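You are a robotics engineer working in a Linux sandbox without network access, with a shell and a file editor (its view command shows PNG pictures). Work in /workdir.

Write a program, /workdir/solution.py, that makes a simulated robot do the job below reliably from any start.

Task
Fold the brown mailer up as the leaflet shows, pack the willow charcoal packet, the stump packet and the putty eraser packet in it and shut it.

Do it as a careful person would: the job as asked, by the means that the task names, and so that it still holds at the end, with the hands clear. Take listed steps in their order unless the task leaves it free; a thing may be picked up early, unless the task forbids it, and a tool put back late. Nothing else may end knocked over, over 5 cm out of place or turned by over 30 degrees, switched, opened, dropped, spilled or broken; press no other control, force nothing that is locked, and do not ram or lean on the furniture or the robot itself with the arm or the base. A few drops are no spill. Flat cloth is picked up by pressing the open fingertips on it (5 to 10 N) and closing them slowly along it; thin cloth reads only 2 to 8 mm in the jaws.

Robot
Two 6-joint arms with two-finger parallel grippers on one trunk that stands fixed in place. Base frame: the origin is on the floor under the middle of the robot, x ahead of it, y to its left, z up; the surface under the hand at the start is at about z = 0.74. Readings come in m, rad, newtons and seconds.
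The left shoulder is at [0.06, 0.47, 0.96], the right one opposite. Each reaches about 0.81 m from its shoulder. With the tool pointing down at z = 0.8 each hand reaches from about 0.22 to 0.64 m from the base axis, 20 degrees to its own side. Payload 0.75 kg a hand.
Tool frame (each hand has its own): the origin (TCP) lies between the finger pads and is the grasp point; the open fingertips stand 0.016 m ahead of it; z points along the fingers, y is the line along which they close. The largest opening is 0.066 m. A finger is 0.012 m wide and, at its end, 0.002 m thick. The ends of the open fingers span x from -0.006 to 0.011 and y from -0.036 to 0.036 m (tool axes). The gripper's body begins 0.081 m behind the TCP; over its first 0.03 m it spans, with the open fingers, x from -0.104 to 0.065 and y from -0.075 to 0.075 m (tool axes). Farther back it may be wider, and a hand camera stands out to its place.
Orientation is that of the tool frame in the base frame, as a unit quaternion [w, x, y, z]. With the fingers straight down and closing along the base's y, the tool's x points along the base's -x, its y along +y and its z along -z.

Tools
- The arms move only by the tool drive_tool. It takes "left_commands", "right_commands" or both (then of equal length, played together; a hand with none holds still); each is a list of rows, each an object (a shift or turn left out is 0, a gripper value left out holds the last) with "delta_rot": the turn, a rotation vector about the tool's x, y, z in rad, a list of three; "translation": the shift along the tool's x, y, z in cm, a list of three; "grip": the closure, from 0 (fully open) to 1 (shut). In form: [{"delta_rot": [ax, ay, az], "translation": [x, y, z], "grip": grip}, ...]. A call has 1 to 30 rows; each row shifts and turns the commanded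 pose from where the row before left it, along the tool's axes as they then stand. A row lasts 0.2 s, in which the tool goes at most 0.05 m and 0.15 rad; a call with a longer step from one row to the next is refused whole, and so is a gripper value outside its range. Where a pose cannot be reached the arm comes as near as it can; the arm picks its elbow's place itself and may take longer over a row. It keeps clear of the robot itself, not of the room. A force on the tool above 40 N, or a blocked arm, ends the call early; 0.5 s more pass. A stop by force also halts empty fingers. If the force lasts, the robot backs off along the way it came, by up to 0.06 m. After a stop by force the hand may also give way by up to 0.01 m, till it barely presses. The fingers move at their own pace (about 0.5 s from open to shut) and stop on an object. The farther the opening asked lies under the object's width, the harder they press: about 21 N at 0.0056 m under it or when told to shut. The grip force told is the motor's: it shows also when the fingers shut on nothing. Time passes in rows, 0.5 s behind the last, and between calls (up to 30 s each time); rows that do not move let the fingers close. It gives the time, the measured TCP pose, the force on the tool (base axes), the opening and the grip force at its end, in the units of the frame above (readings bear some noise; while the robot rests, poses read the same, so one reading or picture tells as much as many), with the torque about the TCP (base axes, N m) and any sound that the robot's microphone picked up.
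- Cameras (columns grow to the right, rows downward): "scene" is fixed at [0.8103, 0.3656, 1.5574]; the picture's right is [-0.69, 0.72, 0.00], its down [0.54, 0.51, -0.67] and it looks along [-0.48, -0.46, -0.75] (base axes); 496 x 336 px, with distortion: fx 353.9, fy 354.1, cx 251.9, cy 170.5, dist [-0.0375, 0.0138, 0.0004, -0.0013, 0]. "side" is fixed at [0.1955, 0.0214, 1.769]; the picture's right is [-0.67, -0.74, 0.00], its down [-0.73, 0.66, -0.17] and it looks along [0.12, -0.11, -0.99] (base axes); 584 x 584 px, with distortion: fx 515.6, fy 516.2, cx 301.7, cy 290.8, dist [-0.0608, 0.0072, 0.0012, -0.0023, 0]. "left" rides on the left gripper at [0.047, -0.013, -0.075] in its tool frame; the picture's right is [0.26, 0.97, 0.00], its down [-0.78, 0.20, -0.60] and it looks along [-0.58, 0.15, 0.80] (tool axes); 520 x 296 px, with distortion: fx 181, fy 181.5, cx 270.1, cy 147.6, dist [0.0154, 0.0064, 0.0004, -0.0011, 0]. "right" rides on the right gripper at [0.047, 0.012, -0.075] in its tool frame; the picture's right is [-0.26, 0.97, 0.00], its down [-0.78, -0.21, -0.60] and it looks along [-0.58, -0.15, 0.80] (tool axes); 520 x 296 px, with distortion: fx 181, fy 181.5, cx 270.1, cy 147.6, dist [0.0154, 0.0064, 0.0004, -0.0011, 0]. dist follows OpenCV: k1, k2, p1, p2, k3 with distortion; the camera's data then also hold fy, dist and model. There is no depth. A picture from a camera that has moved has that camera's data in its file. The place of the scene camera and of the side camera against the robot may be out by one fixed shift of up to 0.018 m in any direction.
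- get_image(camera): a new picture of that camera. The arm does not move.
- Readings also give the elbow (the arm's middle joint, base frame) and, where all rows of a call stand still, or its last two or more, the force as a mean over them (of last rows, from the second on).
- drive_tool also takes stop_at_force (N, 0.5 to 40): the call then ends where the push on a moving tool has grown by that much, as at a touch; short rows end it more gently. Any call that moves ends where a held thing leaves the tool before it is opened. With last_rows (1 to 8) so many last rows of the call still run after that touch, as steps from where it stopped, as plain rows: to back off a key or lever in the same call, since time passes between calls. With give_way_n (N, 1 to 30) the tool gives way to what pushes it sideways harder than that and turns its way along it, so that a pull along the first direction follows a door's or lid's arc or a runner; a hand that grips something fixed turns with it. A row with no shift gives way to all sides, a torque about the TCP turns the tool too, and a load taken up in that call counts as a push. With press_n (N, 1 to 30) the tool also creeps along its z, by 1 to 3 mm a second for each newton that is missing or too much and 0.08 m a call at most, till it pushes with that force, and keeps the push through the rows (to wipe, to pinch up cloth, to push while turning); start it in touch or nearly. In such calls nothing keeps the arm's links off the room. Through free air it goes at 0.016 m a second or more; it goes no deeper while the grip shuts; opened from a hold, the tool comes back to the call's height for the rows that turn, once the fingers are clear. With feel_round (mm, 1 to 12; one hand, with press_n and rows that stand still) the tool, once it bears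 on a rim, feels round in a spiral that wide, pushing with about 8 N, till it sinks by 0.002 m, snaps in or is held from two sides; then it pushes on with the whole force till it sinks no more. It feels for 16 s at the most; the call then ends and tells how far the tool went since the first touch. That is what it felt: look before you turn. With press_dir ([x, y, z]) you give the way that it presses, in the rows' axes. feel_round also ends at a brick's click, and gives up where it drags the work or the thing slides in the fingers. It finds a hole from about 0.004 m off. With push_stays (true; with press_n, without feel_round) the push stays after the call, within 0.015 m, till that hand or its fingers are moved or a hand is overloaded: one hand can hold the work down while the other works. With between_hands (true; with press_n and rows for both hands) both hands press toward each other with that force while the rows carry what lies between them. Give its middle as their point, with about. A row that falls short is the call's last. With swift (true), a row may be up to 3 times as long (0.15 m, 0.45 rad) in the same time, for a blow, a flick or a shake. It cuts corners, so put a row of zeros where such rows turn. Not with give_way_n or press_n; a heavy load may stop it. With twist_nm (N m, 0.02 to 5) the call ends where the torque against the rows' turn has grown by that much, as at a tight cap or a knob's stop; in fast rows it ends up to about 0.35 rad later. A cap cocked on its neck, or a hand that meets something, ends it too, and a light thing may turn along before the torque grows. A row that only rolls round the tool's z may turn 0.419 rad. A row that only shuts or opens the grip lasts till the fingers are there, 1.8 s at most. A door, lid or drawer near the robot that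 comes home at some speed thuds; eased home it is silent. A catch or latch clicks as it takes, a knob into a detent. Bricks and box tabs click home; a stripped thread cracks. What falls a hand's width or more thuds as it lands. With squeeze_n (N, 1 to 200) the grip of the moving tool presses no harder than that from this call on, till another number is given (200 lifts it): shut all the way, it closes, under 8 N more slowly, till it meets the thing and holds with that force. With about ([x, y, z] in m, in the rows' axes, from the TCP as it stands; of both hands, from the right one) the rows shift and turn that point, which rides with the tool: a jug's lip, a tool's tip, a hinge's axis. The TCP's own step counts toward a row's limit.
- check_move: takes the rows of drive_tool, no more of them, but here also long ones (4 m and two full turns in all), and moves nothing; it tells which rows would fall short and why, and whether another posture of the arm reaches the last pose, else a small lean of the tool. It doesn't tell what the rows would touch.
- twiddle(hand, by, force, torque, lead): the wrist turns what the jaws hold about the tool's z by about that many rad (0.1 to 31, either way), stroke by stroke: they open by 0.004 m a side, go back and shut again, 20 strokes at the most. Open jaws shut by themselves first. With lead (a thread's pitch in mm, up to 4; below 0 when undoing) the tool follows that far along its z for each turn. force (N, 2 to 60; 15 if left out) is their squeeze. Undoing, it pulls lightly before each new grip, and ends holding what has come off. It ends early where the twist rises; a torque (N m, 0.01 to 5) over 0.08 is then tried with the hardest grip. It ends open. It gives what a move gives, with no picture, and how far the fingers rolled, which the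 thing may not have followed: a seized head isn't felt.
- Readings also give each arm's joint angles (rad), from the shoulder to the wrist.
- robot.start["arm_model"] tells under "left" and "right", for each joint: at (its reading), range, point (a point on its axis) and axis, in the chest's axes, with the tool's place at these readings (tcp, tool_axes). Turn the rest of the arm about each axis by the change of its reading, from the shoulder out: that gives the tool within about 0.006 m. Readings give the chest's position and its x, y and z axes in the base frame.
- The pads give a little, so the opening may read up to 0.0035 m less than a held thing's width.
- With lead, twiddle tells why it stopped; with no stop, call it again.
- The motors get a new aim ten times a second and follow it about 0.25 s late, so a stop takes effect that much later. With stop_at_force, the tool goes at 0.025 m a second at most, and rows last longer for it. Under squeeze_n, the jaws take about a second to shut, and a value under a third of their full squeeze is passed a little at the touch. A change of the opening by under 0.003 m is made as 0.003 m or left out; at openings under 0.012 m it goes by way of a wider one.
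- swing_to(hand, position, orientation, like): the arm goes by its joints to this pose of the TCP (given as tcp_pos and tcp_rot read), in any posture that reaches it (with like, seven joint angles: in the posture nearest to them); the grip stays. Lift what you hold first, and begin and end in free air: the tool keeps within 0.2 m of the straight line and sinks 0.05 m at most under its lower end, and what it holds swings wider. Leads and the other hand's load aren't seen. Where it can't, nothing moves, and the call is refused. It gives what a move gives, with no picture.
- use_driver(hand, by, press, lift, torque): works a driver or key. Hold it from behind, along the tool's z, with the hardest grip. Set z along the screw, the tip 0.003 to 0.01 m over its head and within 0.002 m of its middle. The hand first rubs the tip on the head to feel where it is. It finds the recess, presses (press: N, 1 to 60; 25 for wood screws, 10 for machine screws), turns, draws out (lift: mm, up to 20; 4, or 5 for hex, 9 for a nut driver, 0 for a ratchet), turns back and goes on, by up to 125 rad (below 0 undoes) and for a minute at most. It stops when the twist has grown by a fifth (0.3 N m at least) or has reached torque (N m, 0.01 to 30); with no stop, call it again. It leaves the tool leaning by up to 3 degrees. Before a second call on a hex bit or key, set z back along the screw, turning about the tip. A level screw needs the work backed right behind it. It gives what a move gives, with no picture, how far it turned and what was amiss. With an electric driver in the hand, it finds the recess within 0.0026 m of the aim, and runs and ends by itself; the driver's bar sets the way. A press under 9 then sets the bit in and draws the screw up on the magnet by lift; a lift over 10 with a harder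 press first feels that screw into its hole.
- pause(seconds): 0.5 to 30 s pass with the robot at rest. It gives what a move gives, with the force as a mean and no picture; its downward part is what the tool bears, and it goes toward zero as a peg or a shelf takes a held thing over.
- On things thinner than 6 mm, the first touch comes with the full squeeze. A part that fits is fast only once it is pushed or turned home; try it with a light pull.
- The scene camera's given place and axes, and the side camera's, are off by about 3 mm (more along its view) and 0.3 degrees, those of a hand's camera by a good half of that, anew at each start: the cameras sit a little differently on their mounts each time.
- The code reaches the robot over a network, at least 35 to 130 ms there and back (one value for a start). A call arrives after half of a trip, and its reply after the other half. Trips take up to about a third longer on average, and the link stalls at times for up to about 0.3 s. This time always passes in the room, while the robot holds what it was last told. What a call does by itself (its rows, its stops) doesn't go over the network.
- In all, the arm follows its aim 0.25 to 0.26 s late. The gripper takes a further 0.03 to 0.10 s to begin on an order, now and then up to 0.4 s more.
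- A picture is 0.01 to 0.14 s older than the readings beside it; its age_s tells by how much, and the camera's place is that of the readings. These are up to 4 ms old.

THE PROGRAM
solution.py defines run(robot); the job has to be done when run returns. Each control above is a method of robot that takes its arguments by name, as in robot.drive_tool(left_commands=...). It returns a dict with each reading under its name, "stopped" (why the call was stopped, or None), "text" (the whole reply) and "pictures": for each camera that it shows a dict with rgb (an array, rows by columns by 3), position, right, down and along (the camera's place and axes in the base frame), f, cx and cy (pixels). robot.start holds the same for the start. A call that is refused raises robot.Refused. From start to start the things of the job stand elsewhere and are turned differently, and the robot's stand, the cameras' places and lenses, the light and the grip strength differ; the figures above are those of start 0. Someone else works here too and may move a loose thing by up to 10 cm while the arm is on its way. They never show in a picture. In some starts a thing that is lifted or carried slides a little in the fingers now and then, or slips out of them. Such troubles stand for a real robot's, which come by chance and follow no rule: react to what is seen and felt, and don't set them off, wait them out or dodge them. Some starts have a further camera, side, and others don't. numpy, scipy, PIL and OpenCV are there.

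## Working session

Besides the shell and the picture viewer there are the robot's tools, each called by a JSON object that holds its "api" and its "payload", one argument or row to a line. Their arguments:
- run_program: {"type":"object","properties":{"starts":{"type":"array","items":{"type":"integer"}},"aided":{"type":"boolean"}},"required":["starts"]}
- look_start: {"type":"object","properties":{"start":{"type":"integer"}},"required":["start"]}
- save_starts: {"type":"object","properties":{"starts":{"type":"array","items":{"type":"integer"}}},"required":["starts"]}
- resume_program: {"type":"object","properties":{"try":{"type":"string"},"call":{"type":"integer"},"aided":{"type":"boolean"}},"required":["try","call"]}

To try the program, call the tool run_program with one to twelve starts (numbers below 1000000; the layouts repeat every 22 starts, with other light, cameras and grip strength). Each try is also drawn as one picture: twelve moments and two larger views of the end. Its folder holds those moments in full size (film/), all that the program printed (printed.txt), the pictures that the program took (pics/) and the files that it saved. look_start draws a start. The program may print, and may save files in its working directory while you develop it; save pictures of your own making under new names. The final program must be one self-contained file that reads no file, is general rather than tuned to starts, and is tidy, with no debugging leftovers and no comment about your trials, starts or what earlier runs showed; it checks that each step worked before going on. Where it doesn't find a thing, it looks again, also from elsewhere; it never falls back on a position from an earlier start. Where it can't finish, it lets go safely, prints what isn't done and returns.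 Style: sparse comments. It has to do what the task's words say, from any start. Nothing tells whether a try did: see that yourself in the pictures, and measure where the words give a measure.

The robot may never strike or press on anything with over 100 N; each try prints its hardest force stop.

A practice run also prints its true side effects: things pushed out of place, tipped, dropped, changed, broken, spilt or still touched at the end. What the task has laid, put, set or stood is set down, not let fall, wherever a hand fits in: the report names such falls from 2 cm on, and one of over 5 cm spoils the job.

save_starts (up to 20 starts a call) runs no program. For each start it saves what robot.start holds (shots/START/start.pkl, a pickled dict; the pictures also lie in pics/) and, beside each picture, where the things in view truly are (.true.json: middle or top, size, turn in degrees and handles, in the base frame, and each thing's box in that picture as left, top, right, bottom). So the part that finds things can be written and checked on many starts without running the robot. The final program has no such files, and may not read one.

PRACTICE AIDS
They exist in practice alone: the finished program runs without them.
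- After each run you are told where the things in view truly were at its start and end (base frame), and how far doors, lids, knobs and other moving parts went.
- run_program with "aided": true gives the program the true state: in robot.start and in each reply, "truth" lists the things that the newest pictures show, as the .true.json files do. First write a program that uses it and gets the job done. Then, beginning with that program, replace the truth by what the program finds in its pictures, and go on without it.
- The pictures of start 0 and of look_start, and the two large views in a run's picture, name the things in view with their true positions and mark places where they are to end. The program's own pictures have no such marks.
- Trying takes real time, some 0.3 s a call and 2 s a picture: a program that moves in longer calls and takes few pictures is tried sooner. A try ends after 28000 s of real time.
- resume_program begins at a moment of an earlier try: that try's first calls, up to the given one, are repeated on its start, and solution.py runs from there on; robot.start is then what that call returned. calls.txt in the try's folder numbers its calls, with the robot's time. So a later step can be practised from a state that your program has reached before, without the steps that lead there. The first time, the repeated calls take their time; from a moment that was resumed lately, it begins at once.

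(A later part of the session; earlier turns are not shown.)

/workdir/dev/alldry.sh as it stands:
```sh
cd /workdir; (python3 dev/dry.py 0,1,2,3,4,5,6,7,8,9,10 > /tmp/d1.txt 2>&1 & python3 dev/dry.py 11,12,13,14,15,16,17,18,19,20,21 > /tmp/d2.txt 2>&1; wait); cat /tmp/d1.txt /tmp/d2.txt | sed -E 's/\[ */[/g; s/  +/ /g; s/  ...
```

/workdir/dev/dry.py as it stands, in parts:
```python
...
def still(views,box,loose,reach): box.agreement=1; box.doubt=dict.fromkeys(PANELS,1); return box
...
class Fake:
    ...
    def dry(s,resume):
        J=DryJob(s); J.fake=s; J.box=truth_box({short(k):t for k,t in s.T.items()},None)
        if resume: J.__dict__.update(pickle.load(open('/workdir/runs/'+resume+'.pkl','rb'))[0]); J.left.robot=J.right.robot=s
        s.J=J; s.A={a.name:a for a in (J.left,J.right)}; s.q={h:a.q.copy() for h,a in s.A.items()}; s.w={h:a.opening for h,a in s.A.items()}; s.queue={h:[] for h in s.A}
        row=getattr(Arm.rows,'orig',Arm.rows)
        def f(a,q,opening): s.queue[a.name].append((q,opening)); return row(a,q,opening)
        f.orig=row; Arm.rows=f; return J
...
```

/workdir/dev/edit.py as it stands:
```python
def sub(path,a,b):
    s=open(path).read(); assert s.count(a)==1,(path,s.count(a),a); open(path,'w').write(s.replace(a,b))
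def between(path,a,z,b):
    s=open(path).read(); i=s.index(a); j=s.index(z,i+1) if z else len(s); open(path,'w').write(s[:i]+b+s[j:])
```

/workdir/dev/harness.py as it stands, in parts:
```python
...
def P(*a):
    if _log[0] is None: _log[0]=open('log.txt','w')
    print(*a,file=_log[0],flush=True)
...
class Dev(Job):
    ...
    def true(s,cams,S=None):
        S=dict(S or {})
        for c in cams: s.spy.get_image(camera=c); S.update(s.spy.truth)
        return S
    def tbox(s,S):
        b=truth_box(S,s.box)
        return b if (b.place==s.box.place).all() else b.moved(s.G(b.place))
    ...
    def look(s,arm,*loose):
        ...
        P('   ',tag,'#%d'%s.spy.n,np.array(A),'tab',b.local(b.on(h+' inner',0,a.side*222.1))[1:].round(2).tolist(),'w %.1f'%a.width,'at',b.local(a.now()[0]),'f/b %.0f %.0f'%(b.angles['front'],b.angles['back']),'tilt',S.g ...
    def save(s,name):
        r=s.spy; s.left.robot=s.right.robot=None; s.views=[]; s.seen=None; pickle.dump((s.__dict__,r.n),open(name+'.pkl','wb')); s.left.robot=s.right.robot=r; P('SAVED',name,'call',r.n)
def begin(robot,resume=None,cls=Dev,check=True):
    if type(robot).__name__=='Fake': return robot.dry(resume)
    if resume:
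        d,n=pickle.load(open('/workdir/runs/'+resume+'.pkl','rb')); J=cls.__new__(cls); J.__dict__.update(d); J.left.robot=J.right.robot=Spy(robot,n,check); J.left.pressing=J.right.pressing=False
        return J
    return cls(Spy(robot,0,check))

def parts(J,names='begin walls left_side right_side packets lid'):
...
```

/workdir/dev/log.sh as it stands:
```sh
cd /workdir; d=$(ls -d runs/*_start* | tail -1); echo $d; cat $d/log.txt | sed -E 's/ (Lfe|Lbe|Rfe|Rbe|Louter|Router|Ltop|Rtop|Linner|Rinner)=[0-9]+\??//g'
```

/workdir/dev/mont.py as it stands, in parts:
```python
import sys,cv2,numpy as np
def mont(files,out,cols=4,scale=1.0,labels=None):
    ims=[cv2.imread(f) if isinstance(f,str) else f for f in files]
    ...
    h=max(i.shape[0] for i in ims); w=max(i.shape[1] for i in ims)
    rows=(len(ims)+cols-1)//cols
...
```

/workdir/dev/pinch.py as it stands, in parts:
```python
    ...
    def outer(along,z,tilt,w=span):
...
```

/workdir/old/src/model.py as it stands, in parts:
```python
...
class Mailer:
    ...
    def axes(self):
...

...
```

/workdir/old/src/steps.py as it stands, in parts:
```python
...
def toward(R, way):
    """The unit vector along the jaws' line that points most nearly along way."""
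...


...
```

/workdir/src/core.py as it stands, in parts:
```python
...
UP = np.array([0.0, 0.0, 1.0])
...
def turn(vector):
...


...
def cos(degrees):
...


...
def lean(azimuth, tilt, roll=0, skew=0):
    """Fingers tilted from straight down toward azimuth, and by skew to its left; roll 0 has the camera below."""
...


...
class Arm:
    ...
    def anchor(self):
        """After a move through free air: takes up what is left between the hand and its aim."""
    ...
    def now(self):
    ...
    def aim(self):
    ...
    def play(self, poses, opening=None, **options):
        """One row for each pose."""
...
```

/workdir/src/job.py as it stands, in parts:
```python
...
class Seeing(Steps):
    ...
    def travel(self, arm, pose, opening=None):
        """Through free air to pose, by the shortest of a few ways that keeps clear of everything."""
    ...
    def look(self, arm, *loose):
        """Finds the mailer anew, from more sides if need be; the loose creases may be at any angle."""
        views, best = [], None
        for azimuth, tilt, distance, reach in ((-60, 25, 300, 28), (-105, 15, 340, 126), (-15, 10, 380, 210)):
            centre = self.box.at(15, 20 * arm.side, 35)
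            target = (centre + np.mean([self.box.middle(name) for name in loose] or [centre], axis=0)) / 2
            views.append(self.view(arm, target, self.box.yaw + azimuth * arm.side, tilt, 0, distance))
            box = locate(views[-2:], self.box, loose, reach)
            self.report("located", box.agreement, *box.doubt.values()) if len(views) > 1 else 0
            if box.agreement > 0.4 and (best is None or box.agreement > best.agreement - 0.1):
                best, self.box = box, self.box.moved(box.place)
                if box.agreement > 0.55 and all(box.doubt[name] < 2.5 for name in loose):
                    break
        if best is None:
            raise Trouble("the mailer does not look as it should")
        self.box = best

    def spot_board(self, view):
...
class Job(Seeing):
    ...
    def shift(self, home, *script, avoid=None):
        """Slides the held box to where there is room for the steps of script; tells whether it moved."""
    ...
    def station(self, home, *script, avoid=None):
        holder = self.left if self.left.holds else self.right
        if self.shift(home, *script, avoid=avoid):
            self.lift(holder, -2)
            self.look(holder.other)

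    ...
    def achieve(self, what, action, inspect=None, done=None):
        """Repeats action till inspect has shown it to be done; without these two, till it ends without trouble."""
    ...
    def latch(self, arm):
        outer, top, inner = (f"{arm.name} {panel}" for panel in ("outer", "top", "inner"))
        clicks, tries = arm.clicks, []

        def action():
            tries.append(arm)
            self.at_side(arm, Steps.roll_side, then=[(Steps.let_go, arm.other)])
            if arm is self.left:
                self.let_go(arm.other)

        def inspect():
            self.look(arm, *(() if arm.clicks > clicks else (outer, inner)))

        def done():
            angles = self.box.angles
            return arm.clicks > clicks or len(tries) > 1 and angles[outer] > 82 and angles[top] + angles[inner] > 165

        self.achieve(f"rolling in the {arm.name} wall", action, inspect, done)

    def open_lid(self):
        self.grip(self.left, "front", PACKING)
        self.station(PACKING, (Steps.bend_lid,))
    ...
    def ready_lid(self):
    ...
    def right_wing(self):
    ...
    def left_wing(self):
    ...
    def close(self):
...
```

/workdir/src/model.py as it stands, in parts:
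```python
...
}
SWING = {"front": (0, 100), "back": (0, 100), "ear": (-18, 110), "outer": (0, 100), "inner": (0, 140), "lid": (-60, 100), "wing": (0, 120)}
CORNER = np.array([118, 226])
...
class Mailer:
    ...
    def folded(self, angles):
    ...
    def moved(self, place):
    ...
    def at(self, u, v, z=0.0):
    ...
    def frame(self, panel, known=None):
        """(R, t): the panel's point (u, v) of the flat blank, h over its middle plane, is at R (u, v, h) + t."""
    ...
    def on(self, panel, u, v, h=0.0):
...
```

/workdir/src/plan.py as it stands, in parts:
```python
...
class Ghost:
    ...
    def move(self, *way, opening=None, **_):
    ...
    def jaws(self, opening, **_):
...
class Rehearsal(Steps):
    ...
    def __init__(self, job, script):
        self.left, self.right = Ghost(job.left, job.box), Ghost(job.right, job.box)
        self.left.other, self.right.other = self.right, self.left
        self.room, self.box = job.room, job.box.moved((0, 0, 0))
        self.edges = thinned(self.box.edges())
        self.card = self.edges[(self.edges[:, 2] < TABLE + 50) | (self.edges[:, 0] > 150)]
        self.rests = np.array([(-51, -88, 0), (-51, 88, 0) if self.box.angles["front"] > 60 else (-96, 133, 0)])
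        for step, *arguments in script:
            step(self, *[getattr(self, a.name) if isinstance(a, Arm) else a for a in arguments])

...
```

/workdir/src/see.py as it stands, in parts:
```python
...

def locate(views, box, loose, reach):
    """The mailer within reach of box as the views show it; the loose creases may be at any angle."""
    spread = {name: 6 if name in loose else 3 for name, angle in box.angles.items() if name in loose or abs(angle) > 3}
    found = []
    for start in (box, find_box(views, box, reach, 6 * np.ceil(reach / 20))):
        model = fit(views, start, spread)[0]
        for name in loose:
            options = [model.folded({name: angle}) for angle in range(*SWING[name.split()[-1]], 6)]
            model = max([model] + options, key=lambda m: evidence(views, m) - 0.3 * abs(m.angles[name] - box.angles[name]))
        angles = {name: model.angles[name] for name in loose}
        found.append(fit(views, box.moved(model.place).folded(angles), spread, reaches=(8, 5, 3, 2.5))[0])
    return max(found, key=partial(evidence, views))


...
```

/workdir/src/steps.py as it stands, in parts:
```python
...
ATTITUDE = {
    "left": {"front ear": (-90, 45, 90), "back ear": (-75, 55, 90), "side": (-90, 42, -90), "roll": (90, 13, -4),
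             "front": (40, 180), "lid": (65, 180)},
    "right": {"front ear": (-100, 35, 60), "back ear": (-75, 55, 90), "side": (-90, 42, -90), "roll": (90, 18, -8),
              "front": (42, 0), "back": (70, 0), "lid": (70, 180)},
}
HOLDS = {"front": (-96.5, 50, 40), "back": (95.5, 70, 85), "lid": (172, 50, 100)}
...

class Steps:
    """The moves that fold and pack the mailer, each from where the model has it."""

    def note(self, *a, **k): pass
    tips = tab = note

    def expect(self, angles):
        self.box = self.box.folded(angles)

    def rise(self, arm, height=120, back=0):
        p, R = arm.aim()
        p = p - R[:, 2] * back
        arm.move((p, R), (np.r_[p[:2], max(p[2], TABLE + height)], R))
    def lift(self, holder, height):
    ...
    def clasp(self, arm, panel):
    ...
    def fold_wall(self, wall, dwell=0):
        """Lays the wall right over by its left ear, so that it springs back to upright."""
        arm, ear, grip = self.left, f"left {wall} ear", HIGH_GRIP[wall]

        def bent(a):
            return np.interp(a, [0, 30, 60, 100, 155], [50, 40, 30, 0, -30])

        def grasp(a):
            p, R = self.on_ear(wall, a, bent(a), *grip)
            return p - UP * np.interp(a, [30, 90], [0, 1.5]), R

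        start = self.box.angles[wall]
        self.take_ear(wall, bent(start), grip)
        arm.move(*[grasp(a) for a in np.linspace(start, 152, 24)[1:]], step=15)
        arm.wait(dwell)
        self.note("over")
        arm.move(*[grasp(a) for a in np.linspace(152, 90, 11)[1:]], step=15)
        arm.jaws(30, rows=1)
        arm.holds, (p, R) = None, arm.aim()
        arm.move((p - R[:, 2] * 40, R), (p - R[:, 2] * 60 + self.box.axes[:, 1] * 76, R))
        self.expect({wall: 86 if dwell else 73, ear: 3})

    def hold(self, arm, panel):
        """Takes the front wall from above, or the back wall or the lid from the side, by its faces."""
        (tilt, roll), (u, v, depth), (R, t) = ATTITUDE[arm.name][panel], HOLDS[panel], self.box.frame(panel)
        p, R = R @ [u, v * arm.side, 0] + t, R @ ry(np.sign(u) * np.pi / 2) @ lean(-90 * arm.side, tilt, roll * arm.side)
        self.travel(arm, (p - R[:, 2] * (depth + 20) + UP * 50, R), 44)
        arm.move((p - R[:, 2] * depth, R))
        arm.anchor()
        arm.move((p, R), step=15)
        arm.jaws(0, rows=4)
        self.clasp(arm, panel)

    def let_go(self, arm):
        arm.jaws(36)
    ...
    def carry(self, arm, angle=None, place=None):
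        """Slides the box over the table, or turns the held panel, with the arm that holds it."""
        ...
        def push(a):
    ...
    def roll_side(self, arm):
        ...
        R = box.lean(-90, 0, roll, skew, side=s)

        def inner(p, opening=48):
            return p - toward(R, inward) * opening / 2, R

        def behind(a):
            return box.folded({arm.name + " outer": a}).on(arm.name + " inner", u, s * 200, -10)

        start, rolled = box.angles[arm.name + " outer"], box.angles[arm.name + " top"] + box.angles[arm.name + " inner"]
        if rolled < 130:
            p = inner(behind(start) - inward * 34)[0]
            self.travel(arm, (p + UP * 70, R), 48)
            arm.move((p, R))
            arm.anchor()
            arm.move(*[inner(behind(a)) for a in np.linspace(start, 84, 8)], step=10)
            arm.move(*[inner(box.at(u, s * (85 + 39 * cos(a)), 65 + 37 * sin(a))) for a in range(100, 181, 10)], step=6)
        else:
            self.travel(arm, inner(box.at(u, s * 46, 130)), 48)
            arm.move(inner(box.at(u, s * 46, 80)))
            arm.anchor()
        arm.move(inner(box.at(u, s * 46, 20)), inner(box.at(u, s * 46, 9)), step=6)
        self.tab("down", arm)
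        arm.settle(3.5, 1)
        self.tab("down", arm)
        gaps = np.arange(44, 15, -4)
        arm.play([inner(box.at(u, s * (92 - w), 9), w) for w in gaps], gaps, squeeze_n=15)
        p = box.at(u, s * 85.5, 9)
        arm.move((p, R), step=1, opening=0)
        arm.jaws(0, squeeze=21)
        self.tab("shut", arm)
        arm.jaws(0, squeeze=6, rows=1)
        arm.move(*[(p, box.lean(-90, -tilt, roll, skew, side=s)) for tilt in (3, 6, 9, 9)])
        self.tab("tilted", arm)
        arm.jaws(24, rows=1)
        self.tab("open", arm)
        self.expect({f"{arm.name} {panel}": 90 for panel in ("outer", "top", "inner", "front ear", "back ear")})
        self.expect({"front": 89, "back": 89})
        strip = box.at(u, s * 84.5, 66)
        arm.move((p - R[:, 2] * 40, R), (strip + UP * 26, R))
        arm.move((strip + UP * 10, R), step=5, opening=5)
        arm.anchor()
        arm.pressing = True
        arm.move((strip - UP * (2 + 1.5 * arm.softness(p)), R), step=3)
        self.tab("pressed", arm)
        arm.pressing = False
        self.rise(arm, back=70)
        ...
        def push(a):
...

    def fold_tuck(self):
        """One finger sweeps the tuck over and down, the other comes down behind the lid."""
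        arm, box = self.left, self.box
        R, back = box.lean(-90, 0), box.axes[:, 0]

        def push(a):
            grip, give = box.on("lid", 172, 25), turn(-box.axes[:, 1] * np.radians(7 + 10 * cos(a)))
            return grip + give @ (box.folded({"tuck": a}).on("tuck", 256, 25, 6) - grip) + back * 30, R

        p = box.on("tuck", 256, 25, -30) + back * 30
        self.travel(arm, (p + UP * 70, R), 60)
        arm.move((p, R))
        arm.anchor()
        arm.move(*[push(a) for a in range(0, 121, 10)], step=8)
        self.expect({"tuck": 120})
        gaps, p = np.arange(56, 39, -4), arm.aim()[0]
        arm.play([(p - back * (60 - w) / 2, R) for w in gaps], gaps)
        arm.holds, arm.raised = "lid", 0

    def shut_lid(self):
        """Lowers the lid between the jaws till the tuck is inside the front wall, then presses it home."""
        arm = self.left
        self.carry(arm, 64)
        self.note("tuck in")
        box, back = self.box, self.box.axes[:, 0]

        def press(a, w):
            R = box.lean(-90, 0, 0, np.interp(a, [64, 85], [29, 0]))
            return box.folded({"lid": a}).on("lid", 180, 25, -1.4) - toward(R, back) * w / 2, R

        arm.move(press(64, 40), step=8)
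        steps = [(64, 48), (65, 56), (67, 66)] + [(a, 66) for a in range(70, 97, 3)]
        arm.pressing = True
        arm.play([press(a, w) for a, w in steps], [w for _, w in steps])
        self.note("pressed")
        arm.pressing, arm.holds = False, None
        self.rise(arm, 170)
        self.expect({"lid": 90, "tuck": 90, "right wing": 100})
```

View /workdir/v/a.png

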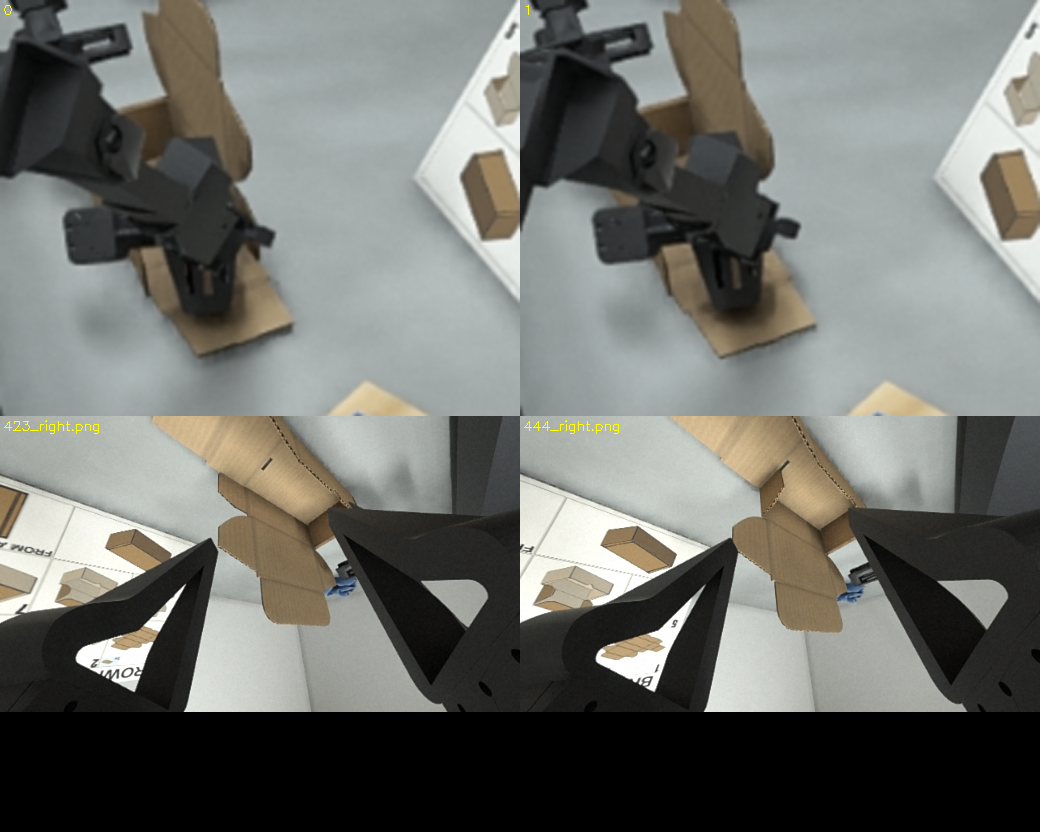

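```bash
cd /workdir
cat > /tmp/e.py <<'E'
import sys; sys.path.insert(0,'dev')
from edit import *
S='src/steps.py'; J='src/job.py'; V='src/see.py'
sub(S,'"roll": (90, 13, -4)','"roll": (90, 13, 0)')
sub(S,'"roll": (90, 18, -8)','"roll": (90, 15, 1)')
sub(S,'''        self.expect({wall: 86 if dwell else 73, ear: 3})''','''        self.expect({wall: 86 if dwell else 73, ear: 3, f"right {wall} ear": -6})''')
sub(S,'''        (tilt, roll), (u, v, depth), (R, t) = ATTITUDE[arm.name][panel], HOLDS[panel], self.box.frame(panel)
''','''        box = self.box.folded({"front": 92}) if "front" in self.fixed else self.box
        (tilt, roll), (u, v, depth), (R, t) = ATTITUDE[arm.name][panel], HOLDS[panel], box.frame(panel)
''')
sub(S,'''        arm.jaws(0, rows=4)
        self.clasp(arm, panel)
''','''        arm.jaws(0, rows=4)
        self.clasp(arm, panel)
        self.watcher = None
''')
sub(S,'''    def note(self, *a, **k): pass
''','''    fixed, watcher = frozenset(), None

    def note(self, *a, **k): pass
''')
sub(S,'''        if rolled < 130:
''','''        if rolled < 60:
''')
sub(S,'''            self.travel(arm, inner(box.at(u, s * 46, 130)), 48)
            arm.move(inner(box.at(u, s * 46, 80)))
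            arm.anchor()
''','''            def outer(a, tilt):
                R = box.lean(-90, tilt, roll, skew, side=s)
                return box.folded({arm.name + " outer": a}).on(arm.name + " outer", u, s * 138, -5) + toward(R, inward) * 24, R

            p = outer(start - 12, 40)[0] - inward * 20
            self.travel(arm, (p + UP * 70, outer(0, 40)[1]), 48)
            arm.move((p, outer(0, 40)[1]))
            arm.anchor()
            arm.move(*[outer(a, 40) for a in np.linspace(start - 12, 90, 6)], outer(90, 20), outer(90, 0), step=8)
''')
sub(S,'''        self.expect({f"{arm.name} {panel}": 90 for panel in ("outer", "top", "inner", "front ear", "back ear")})
        self.expect({"front": 89, "back": 89})
''','''        self.expect(latched(arm.name))
''')
sub(S,'''class Steps:
''','''def latched(side):
    angles = {"outer": 90, "top": 94, "inner": 85, "front ear": 89, "back ear": 89}
    return {"front": 90, "back": 90, **{f"{side} {panel}": angle for panel, angle in angles.items()}}


class Steps:
''')
sub(V,'''def locate(views, box, loose, reach):
    """The mailer within reach of box as the views show it; the loose creases may be at any angle."""
    spread = {name: 6 if name in loose else 3 for name, angle in box.angles.items() if name in loose or abs(angle) > 3}
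''','''def locate(views, box, loose, fixed, reach):
    """The mailer within reach of box as the views show it; the loose creases may be at any angle, the fixed ones stay."""
    spread = {name: 3 for name, angle in box.angles.items() if abs(angle) > 3 and name not in fixed} | dict.fromkeys(loose, 6)
''')
sub(J,'locate(views[-2:], self.box, loose, reach)','locate(views[-2:], self.box, loose, self.fixed, reach)')
sub(J,'''        self.box = best
''','''        self.box, self.watcher = best, arm
''')
sub(J,'''        if self.shift(home, *script, avoid=avoid):
            self.lift(holder, -2)
''','''        if self.shift(home, *script, avoid=avoid) or self.watcher is not holder.other:
            self.lift(holder, -2)
''')
sub(J,'''        self.achieve(f"rolling in the {arm.name} wall", action, inspect, done)
''','''        self.achieve(f"rolling in the {arm.name} wall", action, inspect, done)
        self.expect(latched(arm.name))
        self.fixed |= set(latched(arm.name))
''')
sub('src/plan.py','self.room, self.box = job.room, job.box.moved((0, 0, 0))','self.room, self.box, self.fixed = job.room, job.box.moved((0, 0, 0)), job.fixed')
E
python3 /tmp/e.py; python3 --version; cat dev/dry.py | sed -n 1,96p
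```

```text
Python 3.13.15
"kinematic dry run with clearances: python3 dev/dry.py START [script] [-v]"
import sys,os,pickle,runpy,inspect; sys.path[:0]=['/workdir/src','/workdir/dev']
from harness import *
from truth import truth
KD=cKDTree
def boxpts(x,y,z,st=7):
    g=[np.linspace(a,b,max(2,int(abs(b-a)/st)+1)) for a,b in (x,y,z)]; G=np.stack(np.meshgrid(*g,indexing='ij'),-1)
    m=np.zeros(G.shape[:3],bool); m[[0,-1]]=m[:,[0,-1]]=m[:,:,[0,-1]]=True; return G[m]
def body(side):
    B={'rail':boxpts((-35,25),(-75,75),(-97,-130)),'motor':boxpts((-32,32),(-36,36),(-130,-230),10),'lump':boxpts((-110,-55),(-25,25),(-100,-165)),'cam':boxpts((30,65),(-13*side-18,-13*side+18),(-88,-118))}
    return np.vstack(list(B.values()))-[4,0,0],sum([[k]*len(v) for k,v in B.items()],[])
BODY={'left':body(1),'right':body(-1)}
def fing(w):
    o=[]
    for b in np.r_[0:97:4]:
        x0,x1=-3-0.275*b,11+0.26*b; y0,y1=w/2+0.07*b,w/2+np.interp(b,[0,50,75,97],[2,22,26,30])
        o+=[(x-4,s*y,-b) for x in np.linspace(x0,x1,5) for y in (y0,y1) for s in (1,-1)]
    return np.array(o)
def links(a,q): e,w,_=a.links(q); return np.vstack([np.linspace(a.shoulder,e,15),np.linspace(e,w,20)])
class DryJob(Job):
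    @property
    def spy(s): return s.fake
    def report(s,tag,*a):
        if tag!='survey': s.fake.say.append((tag,*a))
    def snap(s,arm): return None
    def save(s,n): pass
    def free_hands(s): raise RuntimeError('TROUBLE '+s.doing+' '+str(sys.exc_info()[1]))
    def spot_board(s,view): t=s.fake.T['stump packet']; s.room.board=np.array([*(1000*np.array(t['centre'][:2])),t['yaw']]); return s.room.board,1
    def calibrate(s):
        for arm,att in ((s.left,SURVEY[:-1]),(s.right,SURVEY),(s.left,SURVEY[-1:])):
            s.park(arm.other)
            for az,*r in att: t=s.box.at(40,0); s.view(arm,t,s.outward(arm,t)+az*arm.side,r[0],r[1]*arm.side,r[2])
        s.room.measure(s.box)
    def spot(s,view,name,near=None):
        s.fake.held=PACKETS[name][1][1]
        if near is s.box.place: return np.r_[s.box.at(-3,5)[:2],s.box.yaw+90],CARD+16*len(s.packed)
        t=s.fake.T[name+' packet']; return np.r_[1000*np.array(t['centre'][:2]),t['yaw']],18
def still(views,box,loose,reach): box.agreement=1; box.doubt=dict.fromkeys(PANELS,1); return box
job.locate=still
class Fake:
    class Refused(Exception): pass
    def __init__(s,i):
        s.start=pickle.load(open(f'/workdir/shots/{i}/start.pkl','rb')); s.T=truth(i); s.held=3; s.t=0; s.rep={}; s.key=None; s.say=[]
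    def dry(s,resume):
        J=DryJob(s); J.fake=s; J.box=truth_box({short(k):t for k,t in s.T.items()},None)
        if resume: J.__dict__.update(pickle.load(open('/workdir/runs/'+resume+'.pkl','rb'))[0]); J.left.robot=J.right.robot=s
        s.J=J; s.A={a.name:a for a in (J.left,J.right)}; s.q={h:a.q.copy() for h,a in s.A.items()}; s.w={h:a.opening for h,a in s.A.items()}; s.queue={h:[] for h in s.A}
        row=getattr(Arm.rows,'orig',Arm.rows)
        def f(a,q,opening): s.queue[a.name].append((q,opening)); return row(a,q,opening)
        f.orig=row; Arm.rows=f; return J
    def out(s):
        o={'text':'click' if any(f.function=='roll_side' for f in inspect.stack(0)) else '','stopped':None,'t':s.t}
        for h,a in s.A.items():
            q=s.q[h]; g=-a.side; o[h+'_joint angles']=[g*q[0],q[1],0,q[2],g*q[3],q[4],g*q[5]]; o[h+'_tcp_pos']=a.forward(q)[0]/1000; o[h+'_contact_force']=[0,0,0]; o[h+'_gripper_width']=max(s.w[h],s.grasp(h))/1000
        return o
    def grasp(s,h):
        st=[f.function for f in inspect.stack(0)]
        return 54 if 'pinch_ear' in st else s.held if 'transfer' in st and 'station' not in st and 'grip' not in st else 3
    def pause(s,seconds): s.t+=seconds; return s.out()
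    def cloud(s,h):
        p,R=s.A[h].pose(s.q[h]); return BODY[h][0]@R.T+p,fing(s.w[h])@R.T+p,links(s.A[h],s.q[h])
    def put(s,k,v,info=''):
        r=s.rep.setdefault(s.key,{})
        if k not in r or v<r[k][0]: r[k]=(v,info)
    def drive_tool(s,**k):
        st=[(f.function,f.lineno) for f in inspect.stack(0) if f.filename.endswith(('steps.py','job.py'))]
        s.key=(s.J.doing.replace('folding the ','').replace(' panel',''),'/'.join(f for f,_ in st[2::-1])); travel=st[0][0]=='travel'
        box=s.J.box; tree=KD(box.surface(4)); room=s.J.room
        for h in s.A:
            for r in k.get(h+'_commands',[]):
                assert np.linalg.norm(r['translation'])<=5 and np.linalg.norm(r['delta_rot'])<=0.15,('long row',s.key,r)
            if not s.queue[h]: continue
            o='left' if h=='right' else 'right'; ob,of,ol=s.cloud(o); t1,t2=KD(np.vstack([ob,of])),KD(ol)
            for q,w in s.queue[h]:
                s.q[h]=q.copy(); s.w[h]=float(w); s.t+=0.2; b,f,l=s.cloud(h); bf=np.vstack([b,f]); N=BODY[h][1]; at=box.local(s.A[h].pose(q)[0]).round(); u=dict(distance_upper_bound=100)
                s.put('hand',min(t1.query(bf[::3],**u)[0].min(),t2.query(bf[::5],**u)[0].min()-40,t1.query(l,**u)[0].min()-40,t2.query(l)[0].min()-80),at)
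                s.put('room',room.gap(bf).min(),bf[room.gap(bf).argmin()].round()); s.put('wrist',room.gap(l[15:]).min()-35,at)
                if travel or '-v' in sys.argv:
                    s.put('table',b[:,2].min()-TABLE,N[b[:,2].argmin()]); d=tree.query(b,distance_upper_bound=15)[0]; s.put('card>'+N[d.argmin()],d.min(),at)
                if travel: s.put('card>finger',tree.query(f,distance_upper_bound=15)[0].min(),at)
            s.queue[h]=[]
        s.t+=0.7
        return s.out()
    def report(s,lim=5):
        if '-s' in sys.argv: print(' ; '.join(' '.join('%.0f'%x if isinstance(x,(float,int)) else str(x.round().astype(int)) if hasattr(x,'round') else x[:6] for x in t[1:]) for t in s.say))
        print('  margins',*['%.0f'%t[-1] for t in s.say if t[0] in('station','grasp')],'time %.0f'%s.t)
        for k,r in s.rep.items():
            t=[f'{n} {v:.0f} {i}' for n,(v,i) in r.items() if v<lim and not(n=='room' and k[1].endswith(('transfer','pick')))]
            if t: print('   ',k[0],k[1],'|','; '.join(t))
if __name__=='__main__':
    os.makedirs('/tmp/dry',exist_ok=True); os.chdir('/tmp/dry'); a=[x for x in sys.argv[2:] if x[0]!='-']
    for i in sys.argv[1].split(','):
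        F=Fake(int(i)); print('start',i,end='')
        try: runpy.run_path(a[0] if a else '/workdir/solution.py')['run'](F)
        except RuntimeError as e: print(e,F.key)
        finally: F.report()
```

```bash
cd /workdir; cat > /tmp/e.py <<'E'
import sys; sys.path.insert(0,'dev')
from edit import *
S='src/steps.py'
between(S,'''            def outer(a, tilt):''','''        arm.move(inner(box.at(u, s * 46, 20))''','''            p, tilted = outer(start - 25)
            self.travel(arm, (p + UP * 70, tilted), 64)
            arm.move((p, tilted))
            arm.anchor()
            arm.move(*[outer(a) for a in np.linspace(start - 25, 90, 7)], step=8)
            gaps = np.linspace(64, 48, 9)[1:]
            arm.play([outer(90, 2.5 * (w - 48), w) for w in gaps], gaps)
''')
sub(S,'''        start, rolled = box.angles''','''        def outer(a, tilt=40, opening=64):
            R = box.lean(-90, tilt, roll, skew, side=s)
            return box.folded({arm.name + " outer": a}).on(arm.name + " outer", u, s * 138, -5) + toward(R, inward) * opening / 2, R

        start, rolled = box.angles''')
sub(S,'''        arm.move(*[push(a) for a in range(0, 121, 10)], step=8)
        self.expect({"tuck": 120})
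''','''        self.tuck("behind")
        for part in np.arange(0, 120, 10).reshape(4, -1) + 10:
            arm.move(*[push(a) for a in part], step=8)
            self.tuck(part[-1])
        self.expect({"tuck": 120})
''')
sub(S,'tips = tab = note','tips = tab = tuck = note')
sub('dev/harness.py','''    def save(s,name):''','''    def tuck(s,tag):
        S=s.true(('scene','left','right')); b=s.tbox(S); m=S.get('brown mailer',{}); o=''
        for a in (s.left,s.right):
            p,R=a.now(); F,t=b.frame('lid'); o+=f' | {a.name[0]} '+' '.join(str((p+k*R[:,1]*a.width/2-t)@F) for k in ((1,-1) if a.width>15 else (0,)))+' w %.1f'%a.width
        P('   tuck',tag,'(%.0f %.0f %.1f)'%tuple(b.place),*['%s=%.0f'%(k,b.angles[k]) if k in S else k+'?' for k in ('back','lid','tuck')],'z %.0f'%(1000*m.get('centre',[0,0,0])[2]-741.4),'tilt',m.get('tilt'),o)
    def save(s,name):''')
sub('dev/dry.py','def still(views,box,loose,reach)','def still(views,box,loose,fixed,reach)')
E
python3 /tmp/e.py; sh dev/alldry.sh
```

```text
start 0 margins 15 21 17 8 12 17 16 16 15 16 17 27 15 18 15 18 15 18 18 time 901
start 1 margins 16 21 16 18 17 11 11 20 17 17 27 15 18 15 18 15 18 15 time 870
start 2 margins 15 21 17 8 12 17 16 16 15 18 17 27 15 18 15 18 15 18 23 time 897
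start 3 margins 15 14 16 18 17 16 16 15 18 17 27 15 18 15 18 15 18 22 time 870
start 4 margins 15 14 16 18 17 16 15 20 11 17 27 15 18 15 18 15 18 15 time 869
start 5 margins 15 14 16 17 16 13 12 21 15 17 27 15 18 15 18 15 18 15 time 878
start 6 margins 15 21 17 8 12 17 16 16 15 14 17 27 15 18 15 18 15 18 23 time 891
start 7 margins 15 14 16 18 17 16 16 15 16 17 27 15 18 15 18 15 18 23 time 866
start 8 margins 24 15 21 17 8 12 17 16 16 15 18 17 27 15 18 15 18 15 18 23 time 900
start 9 margins 15 14 16 18 17 16 16 15 22 17 27 15 18 15 18 15 18 18 time 862
start 10 margins 16 21 16 16 15 16 16 14 22 22 26 10 10 15 16 15 16 15 time 870
 packing the willow charcoal packet transfer/put/set_down | hand 1 [-3. 5. 32.]
start 11 margins 15 14 16 18 17 16 16 15 16 17 27 15 18 15 18 15 18 23 time 871
start 12 margins 15 14 16 18 17 16 12 22 18 17 27 15 18 15 18 15 18 15 time 866
start 13 margins 15 14 16 16 15 15 14 14 14 17 27 15 18 14 14 12 12 15 time 905
start 14 margins 16 21 16 17 16 11 11 23 18 17 27 15 18 15 18 15 18 15 time 873
start 15 margins 24 15 21 17 8 12 17 16 15 14 21 17 27 15 18 15 18 15 17 15 time 923
start 16 margins 15 21 17 8 12 17 16 16 15 14 17 27 15 18 15 18 15 18 23 time 889
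start 17 margins 15 14 16 18 17 16 16 15 24 17 27 15 18 15 18 15 18 23 time 863
start 18 margins 16 21 11 18 16 4 7 10 10 9 17 15 17 15 16 6 6 15 time 895
 rolling in the left wall roll_side | room 5 [190. 230. 830.]
 rolling in the left wall let_go | room 3 [349. -67. 776.]
start 19 margins 15 14 16 18 17 16 16 15 15 17 27 15 18 15 18 15 22 23 time 868
start 20 margins 15 14 16 16 15 8 13 16 13 15 15 15 18 15 15 14 14 15 time 873
 packing the willow charcoal packet transfer/put/set_down | hand 1 [-3. 5. 32.]
 packing the stump packet transfer/put/set_down | hand 2 [-3. 5. 31.]
start 21 margins 15 14 16 16 15 14 9 14 10 17 27 15 18 15 18 15 18 15 time 872
 right back ear sweep_ear | room 5 [355. -68. 778.]
```

```bash
cd /workdir; cat > solution.py <<'E'
import sys; sys.path.insert(0,'/workdir/dev')
from harness import *
@guarded
def run(robot):
    J=begin(robot,'082_start6/packets'); L,R=J.left,J.right
    for n in ('left','right'): J.expect(latched(n)); J.fixed|=set(latched(n))
    J.ready_lid(); J.right_wing(); J.left_wing(); J.look(L,'left wing','lid'); J.close(); J.look(L,'lid','tuck')
E
```

```text
(no output)
```

{"api": "resume_program", "payload": {
  "try": "082_start6",
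  "call": 633,
  "aided": true
}}

```text
start 6: the program ran to its end; ended at 1001 s after 113 calls; force stops 0; side effects: none; picture: runs/083_start6/film.png
truly, at the start (base frame, m): brown mailer middle [0.311, 0.045, 0.741], turned -90.0 degrees; willow charcoal packet middle [0.506, -0.397, 0.766], turned -151.0 degrees; brown mailer inside top [0.315, 0.045, 0.743], turned -90.0 degrees; stump packet middle [0.464, -0.323, 0.766], turned -151.0 degrees; putty eraser packet middle [0.422, -0.249, 0.766], turned -151.0 degrees; brown mailer front wall middle [0.229, 0.045, 0.741], turned to 0.0 degrees (shut 90.0, open 0.0); brown mailer right front ear middle [0.23, -0.063, 0.741], turned to -0.0 degrees (shut 90.0, open 0.0); brown mailer right outer wall middle [0.311, -0.075, 0.741], turned to -0.0 degrees (shut 90.0, open 0.0); brown mailer right wall top middle [0.311, -0.11, 0.741], turned to -0.0 degrees (shut 90.0, open 0.0); brown mailer back wall middle [0.395, 0.044, 0.741], turned to -0.0 degrees (shut 90.0, open 0.0); brown mailer right back ear middle [0.393, -0.063, 0.741], turned to 0.0 degrees (shut 90.0, open 0.0); brown mailer right inner wall middle [0.311, -0.144, 0.741], turned to -0.0 degrees (shut 90.0, open 0.0); brown mailer left front ear middle [0.23, 0.152, 0.741], turned to -0.0 degrees (shut 90.0, open 0.0); brown mailer left outer wall middle [0.311, 0.165, 0.741], turned to -0.0 degrees (shut 90.0, open 0.0); brown mailer left back ear middle [0.393, 0.152, 0.741], turned to 0.0 degrees (shut 90.0, open 0.0); brown mailer lid middle [0.476, 0.044, 0.741], turned to -0.0 degrees (shut 90.0, open 0.0)
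truly, at the end (base frame, m): brown mailer middle [0.374, 0.111, 0.741], turned -97.0 degrees; willow charcoal packet middle [0.366, 0.117, 0.751], turned 83.0 degrees; brown mailer inside top [0.378, 0.11, 0.743], turned -97.0 degrees; stump packet middle [0.367, 0.119, 0.767], turned 83.0 degrees; putty eraser packet middle [0.367, 0.121, 0.783], turned 82.0 degrees; brown mailer tuck flap middle [0.325, 0.117, 0.865], turned to 57.8 degrees (shut 90.0, open 0.0); brown mailer left lid wing middle [0.382, 0.187, 0.821], turned to 90.0 degrees (shut 90.0, open 0.0); brown mailer right lid wing middle [0.364, 0.04, 0.822], turned to 103.3 degrees (shut 90.0, open 0.0); brown mailer right wall top middle [0.364, 0.026, 0.804], turned to 94.3 degrees (shut 90.0, open 0.0); brown mailer left wall top middle [0.384, 0.195, 0.804], turned to 94.7 degrees (shut 90.0, open 0.0); brown mailer lid middle [0.388, 0.109, 0.838], turned to 46.1 degrees (shut 90.0, open 0.0); brown mailer right outer wall middle [0.364, 0.023, 0.773], turned to 89.6 degrees (shut 90.0, open 0.0); brown mailer right inner wall middle [0.365, 0.03, 0.773], turned to 85.1 degrees (shut 90.0, open 0.0); brown mailer left front ear middle [0.356, 0.199, 0.771], turned to 89.5 degrees (shut 90.0, open 0.0); brown mailer right back ear middle [0.392, 0.023, 0.771], turned to 89.5 degrees (shut 90.0, open 0.0); brown mailer right front ear middle [0.336, 0.03, 0.771], turned to 89.5 degrees (shut 90.0, open 0.0)
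truly, parts that move: brown mailer front wall turns from 90 (shut) to 0 (open) degrees: 0 at the start, 0 to 144.7 on the way, 90.9 at the end; brown mailer right front ear turns from 90 (shut) to 0 (open) degrees: -0 at the start, -18.5 to 152.6 on the way, 89.5 at the end; brown mailer right outer wall turns from 90 (shut) to 0 (open) degrees: -0 at the start, -1.9 to 90.4 on the way, 89.6 at the end; brown mailer right wall top turns from 90 (shut) to 0 (open) degrees: -0 at the start, -0 to 99.3 on the way, 94.3 at the end; brown mailer back wall turns from 90 (shut) to 0 (open) degrees: -0 at the start, -0 to 143 on the way, 91.2 at the end; brown mailer right back ear turns from 90 (shut) to 0 (open) degrees: 0 at the start, -11.7 to 151.4 on the way, 89.5 at the end; brown mailer right inner wall turns from 90 (shut) to 0 (open) degrees: -0 at the start, -0.1 to 108.7 on the way, 85.1 at the end; brown mailer left front ear turns from 90 (shut) to 0 (open) degrees: -0 at the start, -23.3 to 147.2 on the way, 89.5 at the end
```

```bash
sh /workdir/dev/log.sh
```

```text
runs/083_start6
station [378.1  94.1  -7.8] 21.54
look r #638 t869 (378 93 -7.8) ag 0.81 | z 1 tilt 0 err [ 1.2 -0.  -0.5] 
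look r #646 t874 (376 95 -7.5) lid=-39 ag 0.83 | z 1 tilt 0 err [ 0.3 -0.7 -0.2] 
look r #660 t886 (381 98 -6.7) ag 0.71 | z 2 tilt 2 err [3.9 0.6 0.1] lid+3
look l #680 t915 (386 101 -8.1) ag 0.62 | z 3 tilt 2 err [ 4.2 -0.7 -0.7] lid+4
    wing #691 (386 100 -8.8) back=91 lid=-4 Lwing=150 Rwing=172 | l at [ 60.4  46.5 118.9] err [ 1.1  3.2 -3. ] w 60.1 | r at [ 50.8 -42.8 117.9] err [ 4.8 -0.9 -4. ] w 6.2
look l #698 t971 (387 99 -8.7) Lwing=90 lid=26 ag 0.73 | z 4 tilt 3 err [ 4.4 -1.5  0. ] lid+3
   tuck behind (382 100 -8.5) back=91 lid=23 tuck=-0 z 4 tilt 3  | l [228.9  20.9 -80.6] [253.   21.6 -26. ] w 59.7 | r [169.9 -43.1   1.9] w 6.2
   tuck 30 (371 102 -6.1) back=91 lid=32 tuck=20 z 3 tilt 2  | l [203.3  26.1 -47.4] [235.3  27.4   3. ] w 59.7 | r [168.5 -40.8  -1.3] w 6.6
   tuck 60 (374 100 -6.7) back=91 lid=32 tuck=73 z 3 tilt 2  | l [188.8  24.3 -33.9] [221.6  25.7  16.4] w 60.1 | r [168.  -40.7  -0.9] w 6.6
   tuck 90 (381 98 -9.6) back=91 lid=28 tuck=107 z 1 tilt 1  | l [176.2  25.  -17.8] [205.1  23.8  34.9] w 60.1 | r [166.7 -41.6   0.8] w 6.2
   tuck 120 (386 95 -10.7) back=91 lid=27 tuck=127 z 1 tilt 0  | l [162.6  25.9 -19.9] [190.8  23.5  33.1] w 60.1 | r [166.4 -41.9   0.4] w 6.2
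    tuck in #735 (395 98 -9.7) front=90 lid=64 tuck=123 Lwing=90 Rwing=140 | l at [-19.8  24.   78.7] err [ 1.4 -0.3  0.4] w 40.6
    pressed #740 (387 101 -7.8) lid=86 tuck=53 Rwing=103 | l at [-42.8  24.   67.6] err [3.2 0.8 6.3] w 65.1
look l #745 t1000 (387 99 -8.7) lid=90 tuck=90 ag 0.00 | z -0 tilt 0 err [ 2.9 -3.1 -1.6] lid+44 tuck+32 Rwing-3
ENDED KeyError 'tuck' ['look:87', 'look:102', 'locate:218']
```

```bash
cd /workdir; ls runs/083_start6/pics | grep png | tail -8 | tr '\n' ' '; tail -16 runs/083_start6/calls.txt | tr '\n' ';'; cat > /tmp/m.py <<'E'
import sys,cv2,glob; sys.path.insert(0,'dev')
from mont import mont
f=sorted(glob.glob('runs/083_start6/pics/*_scene.png'))[-3:]
mont([cv2.resize(cv2.imread(x)[0:170,130:300],None,fx=2.8,fy=2.8,interpolation=cv2.INTER_CUBIC) for x in f],'v/a.png',3,1.0)
E
python3 /tmp/m.py
```

```text
772_right.png 775_scene.png 776_left.png 777_right.png 786_scene.png 791_scene.png 796_left.png 797_scene.png 731 987.6 s check_move;732 989.6 s drive_tool;733 989.7 s check_move;734 992.0 s drive_tool;735 992.0 s get_image;736 992.2 s check_move;737 993.2 s drive_tool;738 993.3 s check_move;739 996.3 s drive_tool;740 996.4 s get_image;741 996.5 s check_move;742 998.3 s drive_tool;743 998.4 s check_move;744 1000.2 s drive_tool;745 1000.3 s get_image;746 1000.8 s get_image;
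```

View /workdir/v/a.png

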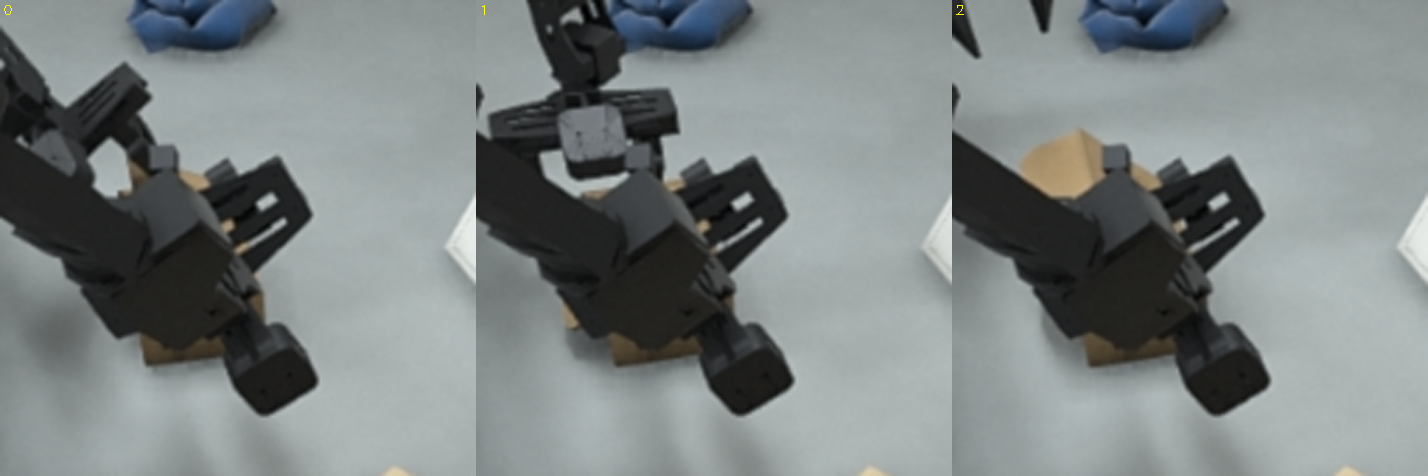

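```bash
cd /workdir
cat > /tmp/e.py <<'E'
import sys; sys.path.insert(0,'dev')
from edit import *
S='src/steps.py'; J='src/job.py'
between(S,'''    def fold_tuck(self):''',None,'''    def fold_tuck(self):
        """One finger sweeps the tuck over and down, the other comes down behind the lid."""
        arm, box = self.left, self.box
        R, back, lid = box.lean(-90, 0), box.axes[:, 0], box.angles["lid"]
        firmness = 1 if box.angles["tuck"] < 30 else 0.3

        def push(a):
            grip, prying = box.on("lid", 172, 25), turn(-box.axes[:, 1] * np.radians(firmness * (4 + 5 * cos(a))))
            tip = grip + prying @ (box.folded({"tuck": a}).on("tuck", 259, 25, 3) - grip)
            return tip + back * (30 - 19 * firmness * max(cos(lid + a), -0.2)), R

        p = box.on("tuck", 259, 25, -30) + back * 30
        self.travel(arm, (p + UP * 70, R), 60)
        arm.move((p, R))
        arm.anchor()
        self.tuck("behind")
        for part in np.array_split(np.arange(box.angles["tuck"], 126, 10), 4):
            arm.move(*[push(a) for a in part], step=8)
            self.tuck(part[-1])
        arm.move(push(125))
        self.expect({"tuck": 125})
        gaps, p = np.arange(56, 39, -4), arm.aim()[0]
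        arm.play([(p - back * (60 - w) / 2, R) for w in gaps], gaps)
        arm.holds, arm.raised = "lid", 0
        self.tuck("caged")

    def shut_lid(self):
        """Lowers the lid between the jaws till the tuck is inside the front wall, then presses it home."""
        arm = self.left
        self.carry(arm, 56)
        self.tuck("tuck in")
        box, back = self.box, self.box.axes[:, 0]

        def press(a, w):
            R = box.lean(-90, 0, 0, np.interp(a, [60, 88], [29, -10]))
            return box.folded({"lid": a}).on("lid", 173, 25, -1.4) - toward(R, back) * w / 2, R

        arm.pressing = True
        for angles in np.array_split(np.arange(60, 99, 2), 4):
            gaps = np.interp(angles, [70, 80], [40, 56])
            arm.play([press(a, w) for a, w in zip(angles, gaps)], gaps)
            self.tuck(angles[-1])
        arm.pressing, arm.holds = False, None
        self.rise(arm, 170)
        self.expect({"lid": 90, "tuck": 90, "right wing": 100})
''')
sub('src/model.py','"wing": (0, 120)}','"wing": (0, 120),\n         "tuck": (0, 120)}')
E
python3 /tmp/e.py; cat > /tmp/full.py <<'E'
import sys; sys.path.insert(0,'/workdir/dev')
from harness import *
@guarded
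def run(robot):
    parts(begin(robot))
E
python3 dev/dry.py 6 /tmp/full.py
```

```text
start 6  margins 15 21 17 8 12 17 16 16 15 14 17 27 15 18 15 18 15 18 23 time 896
```

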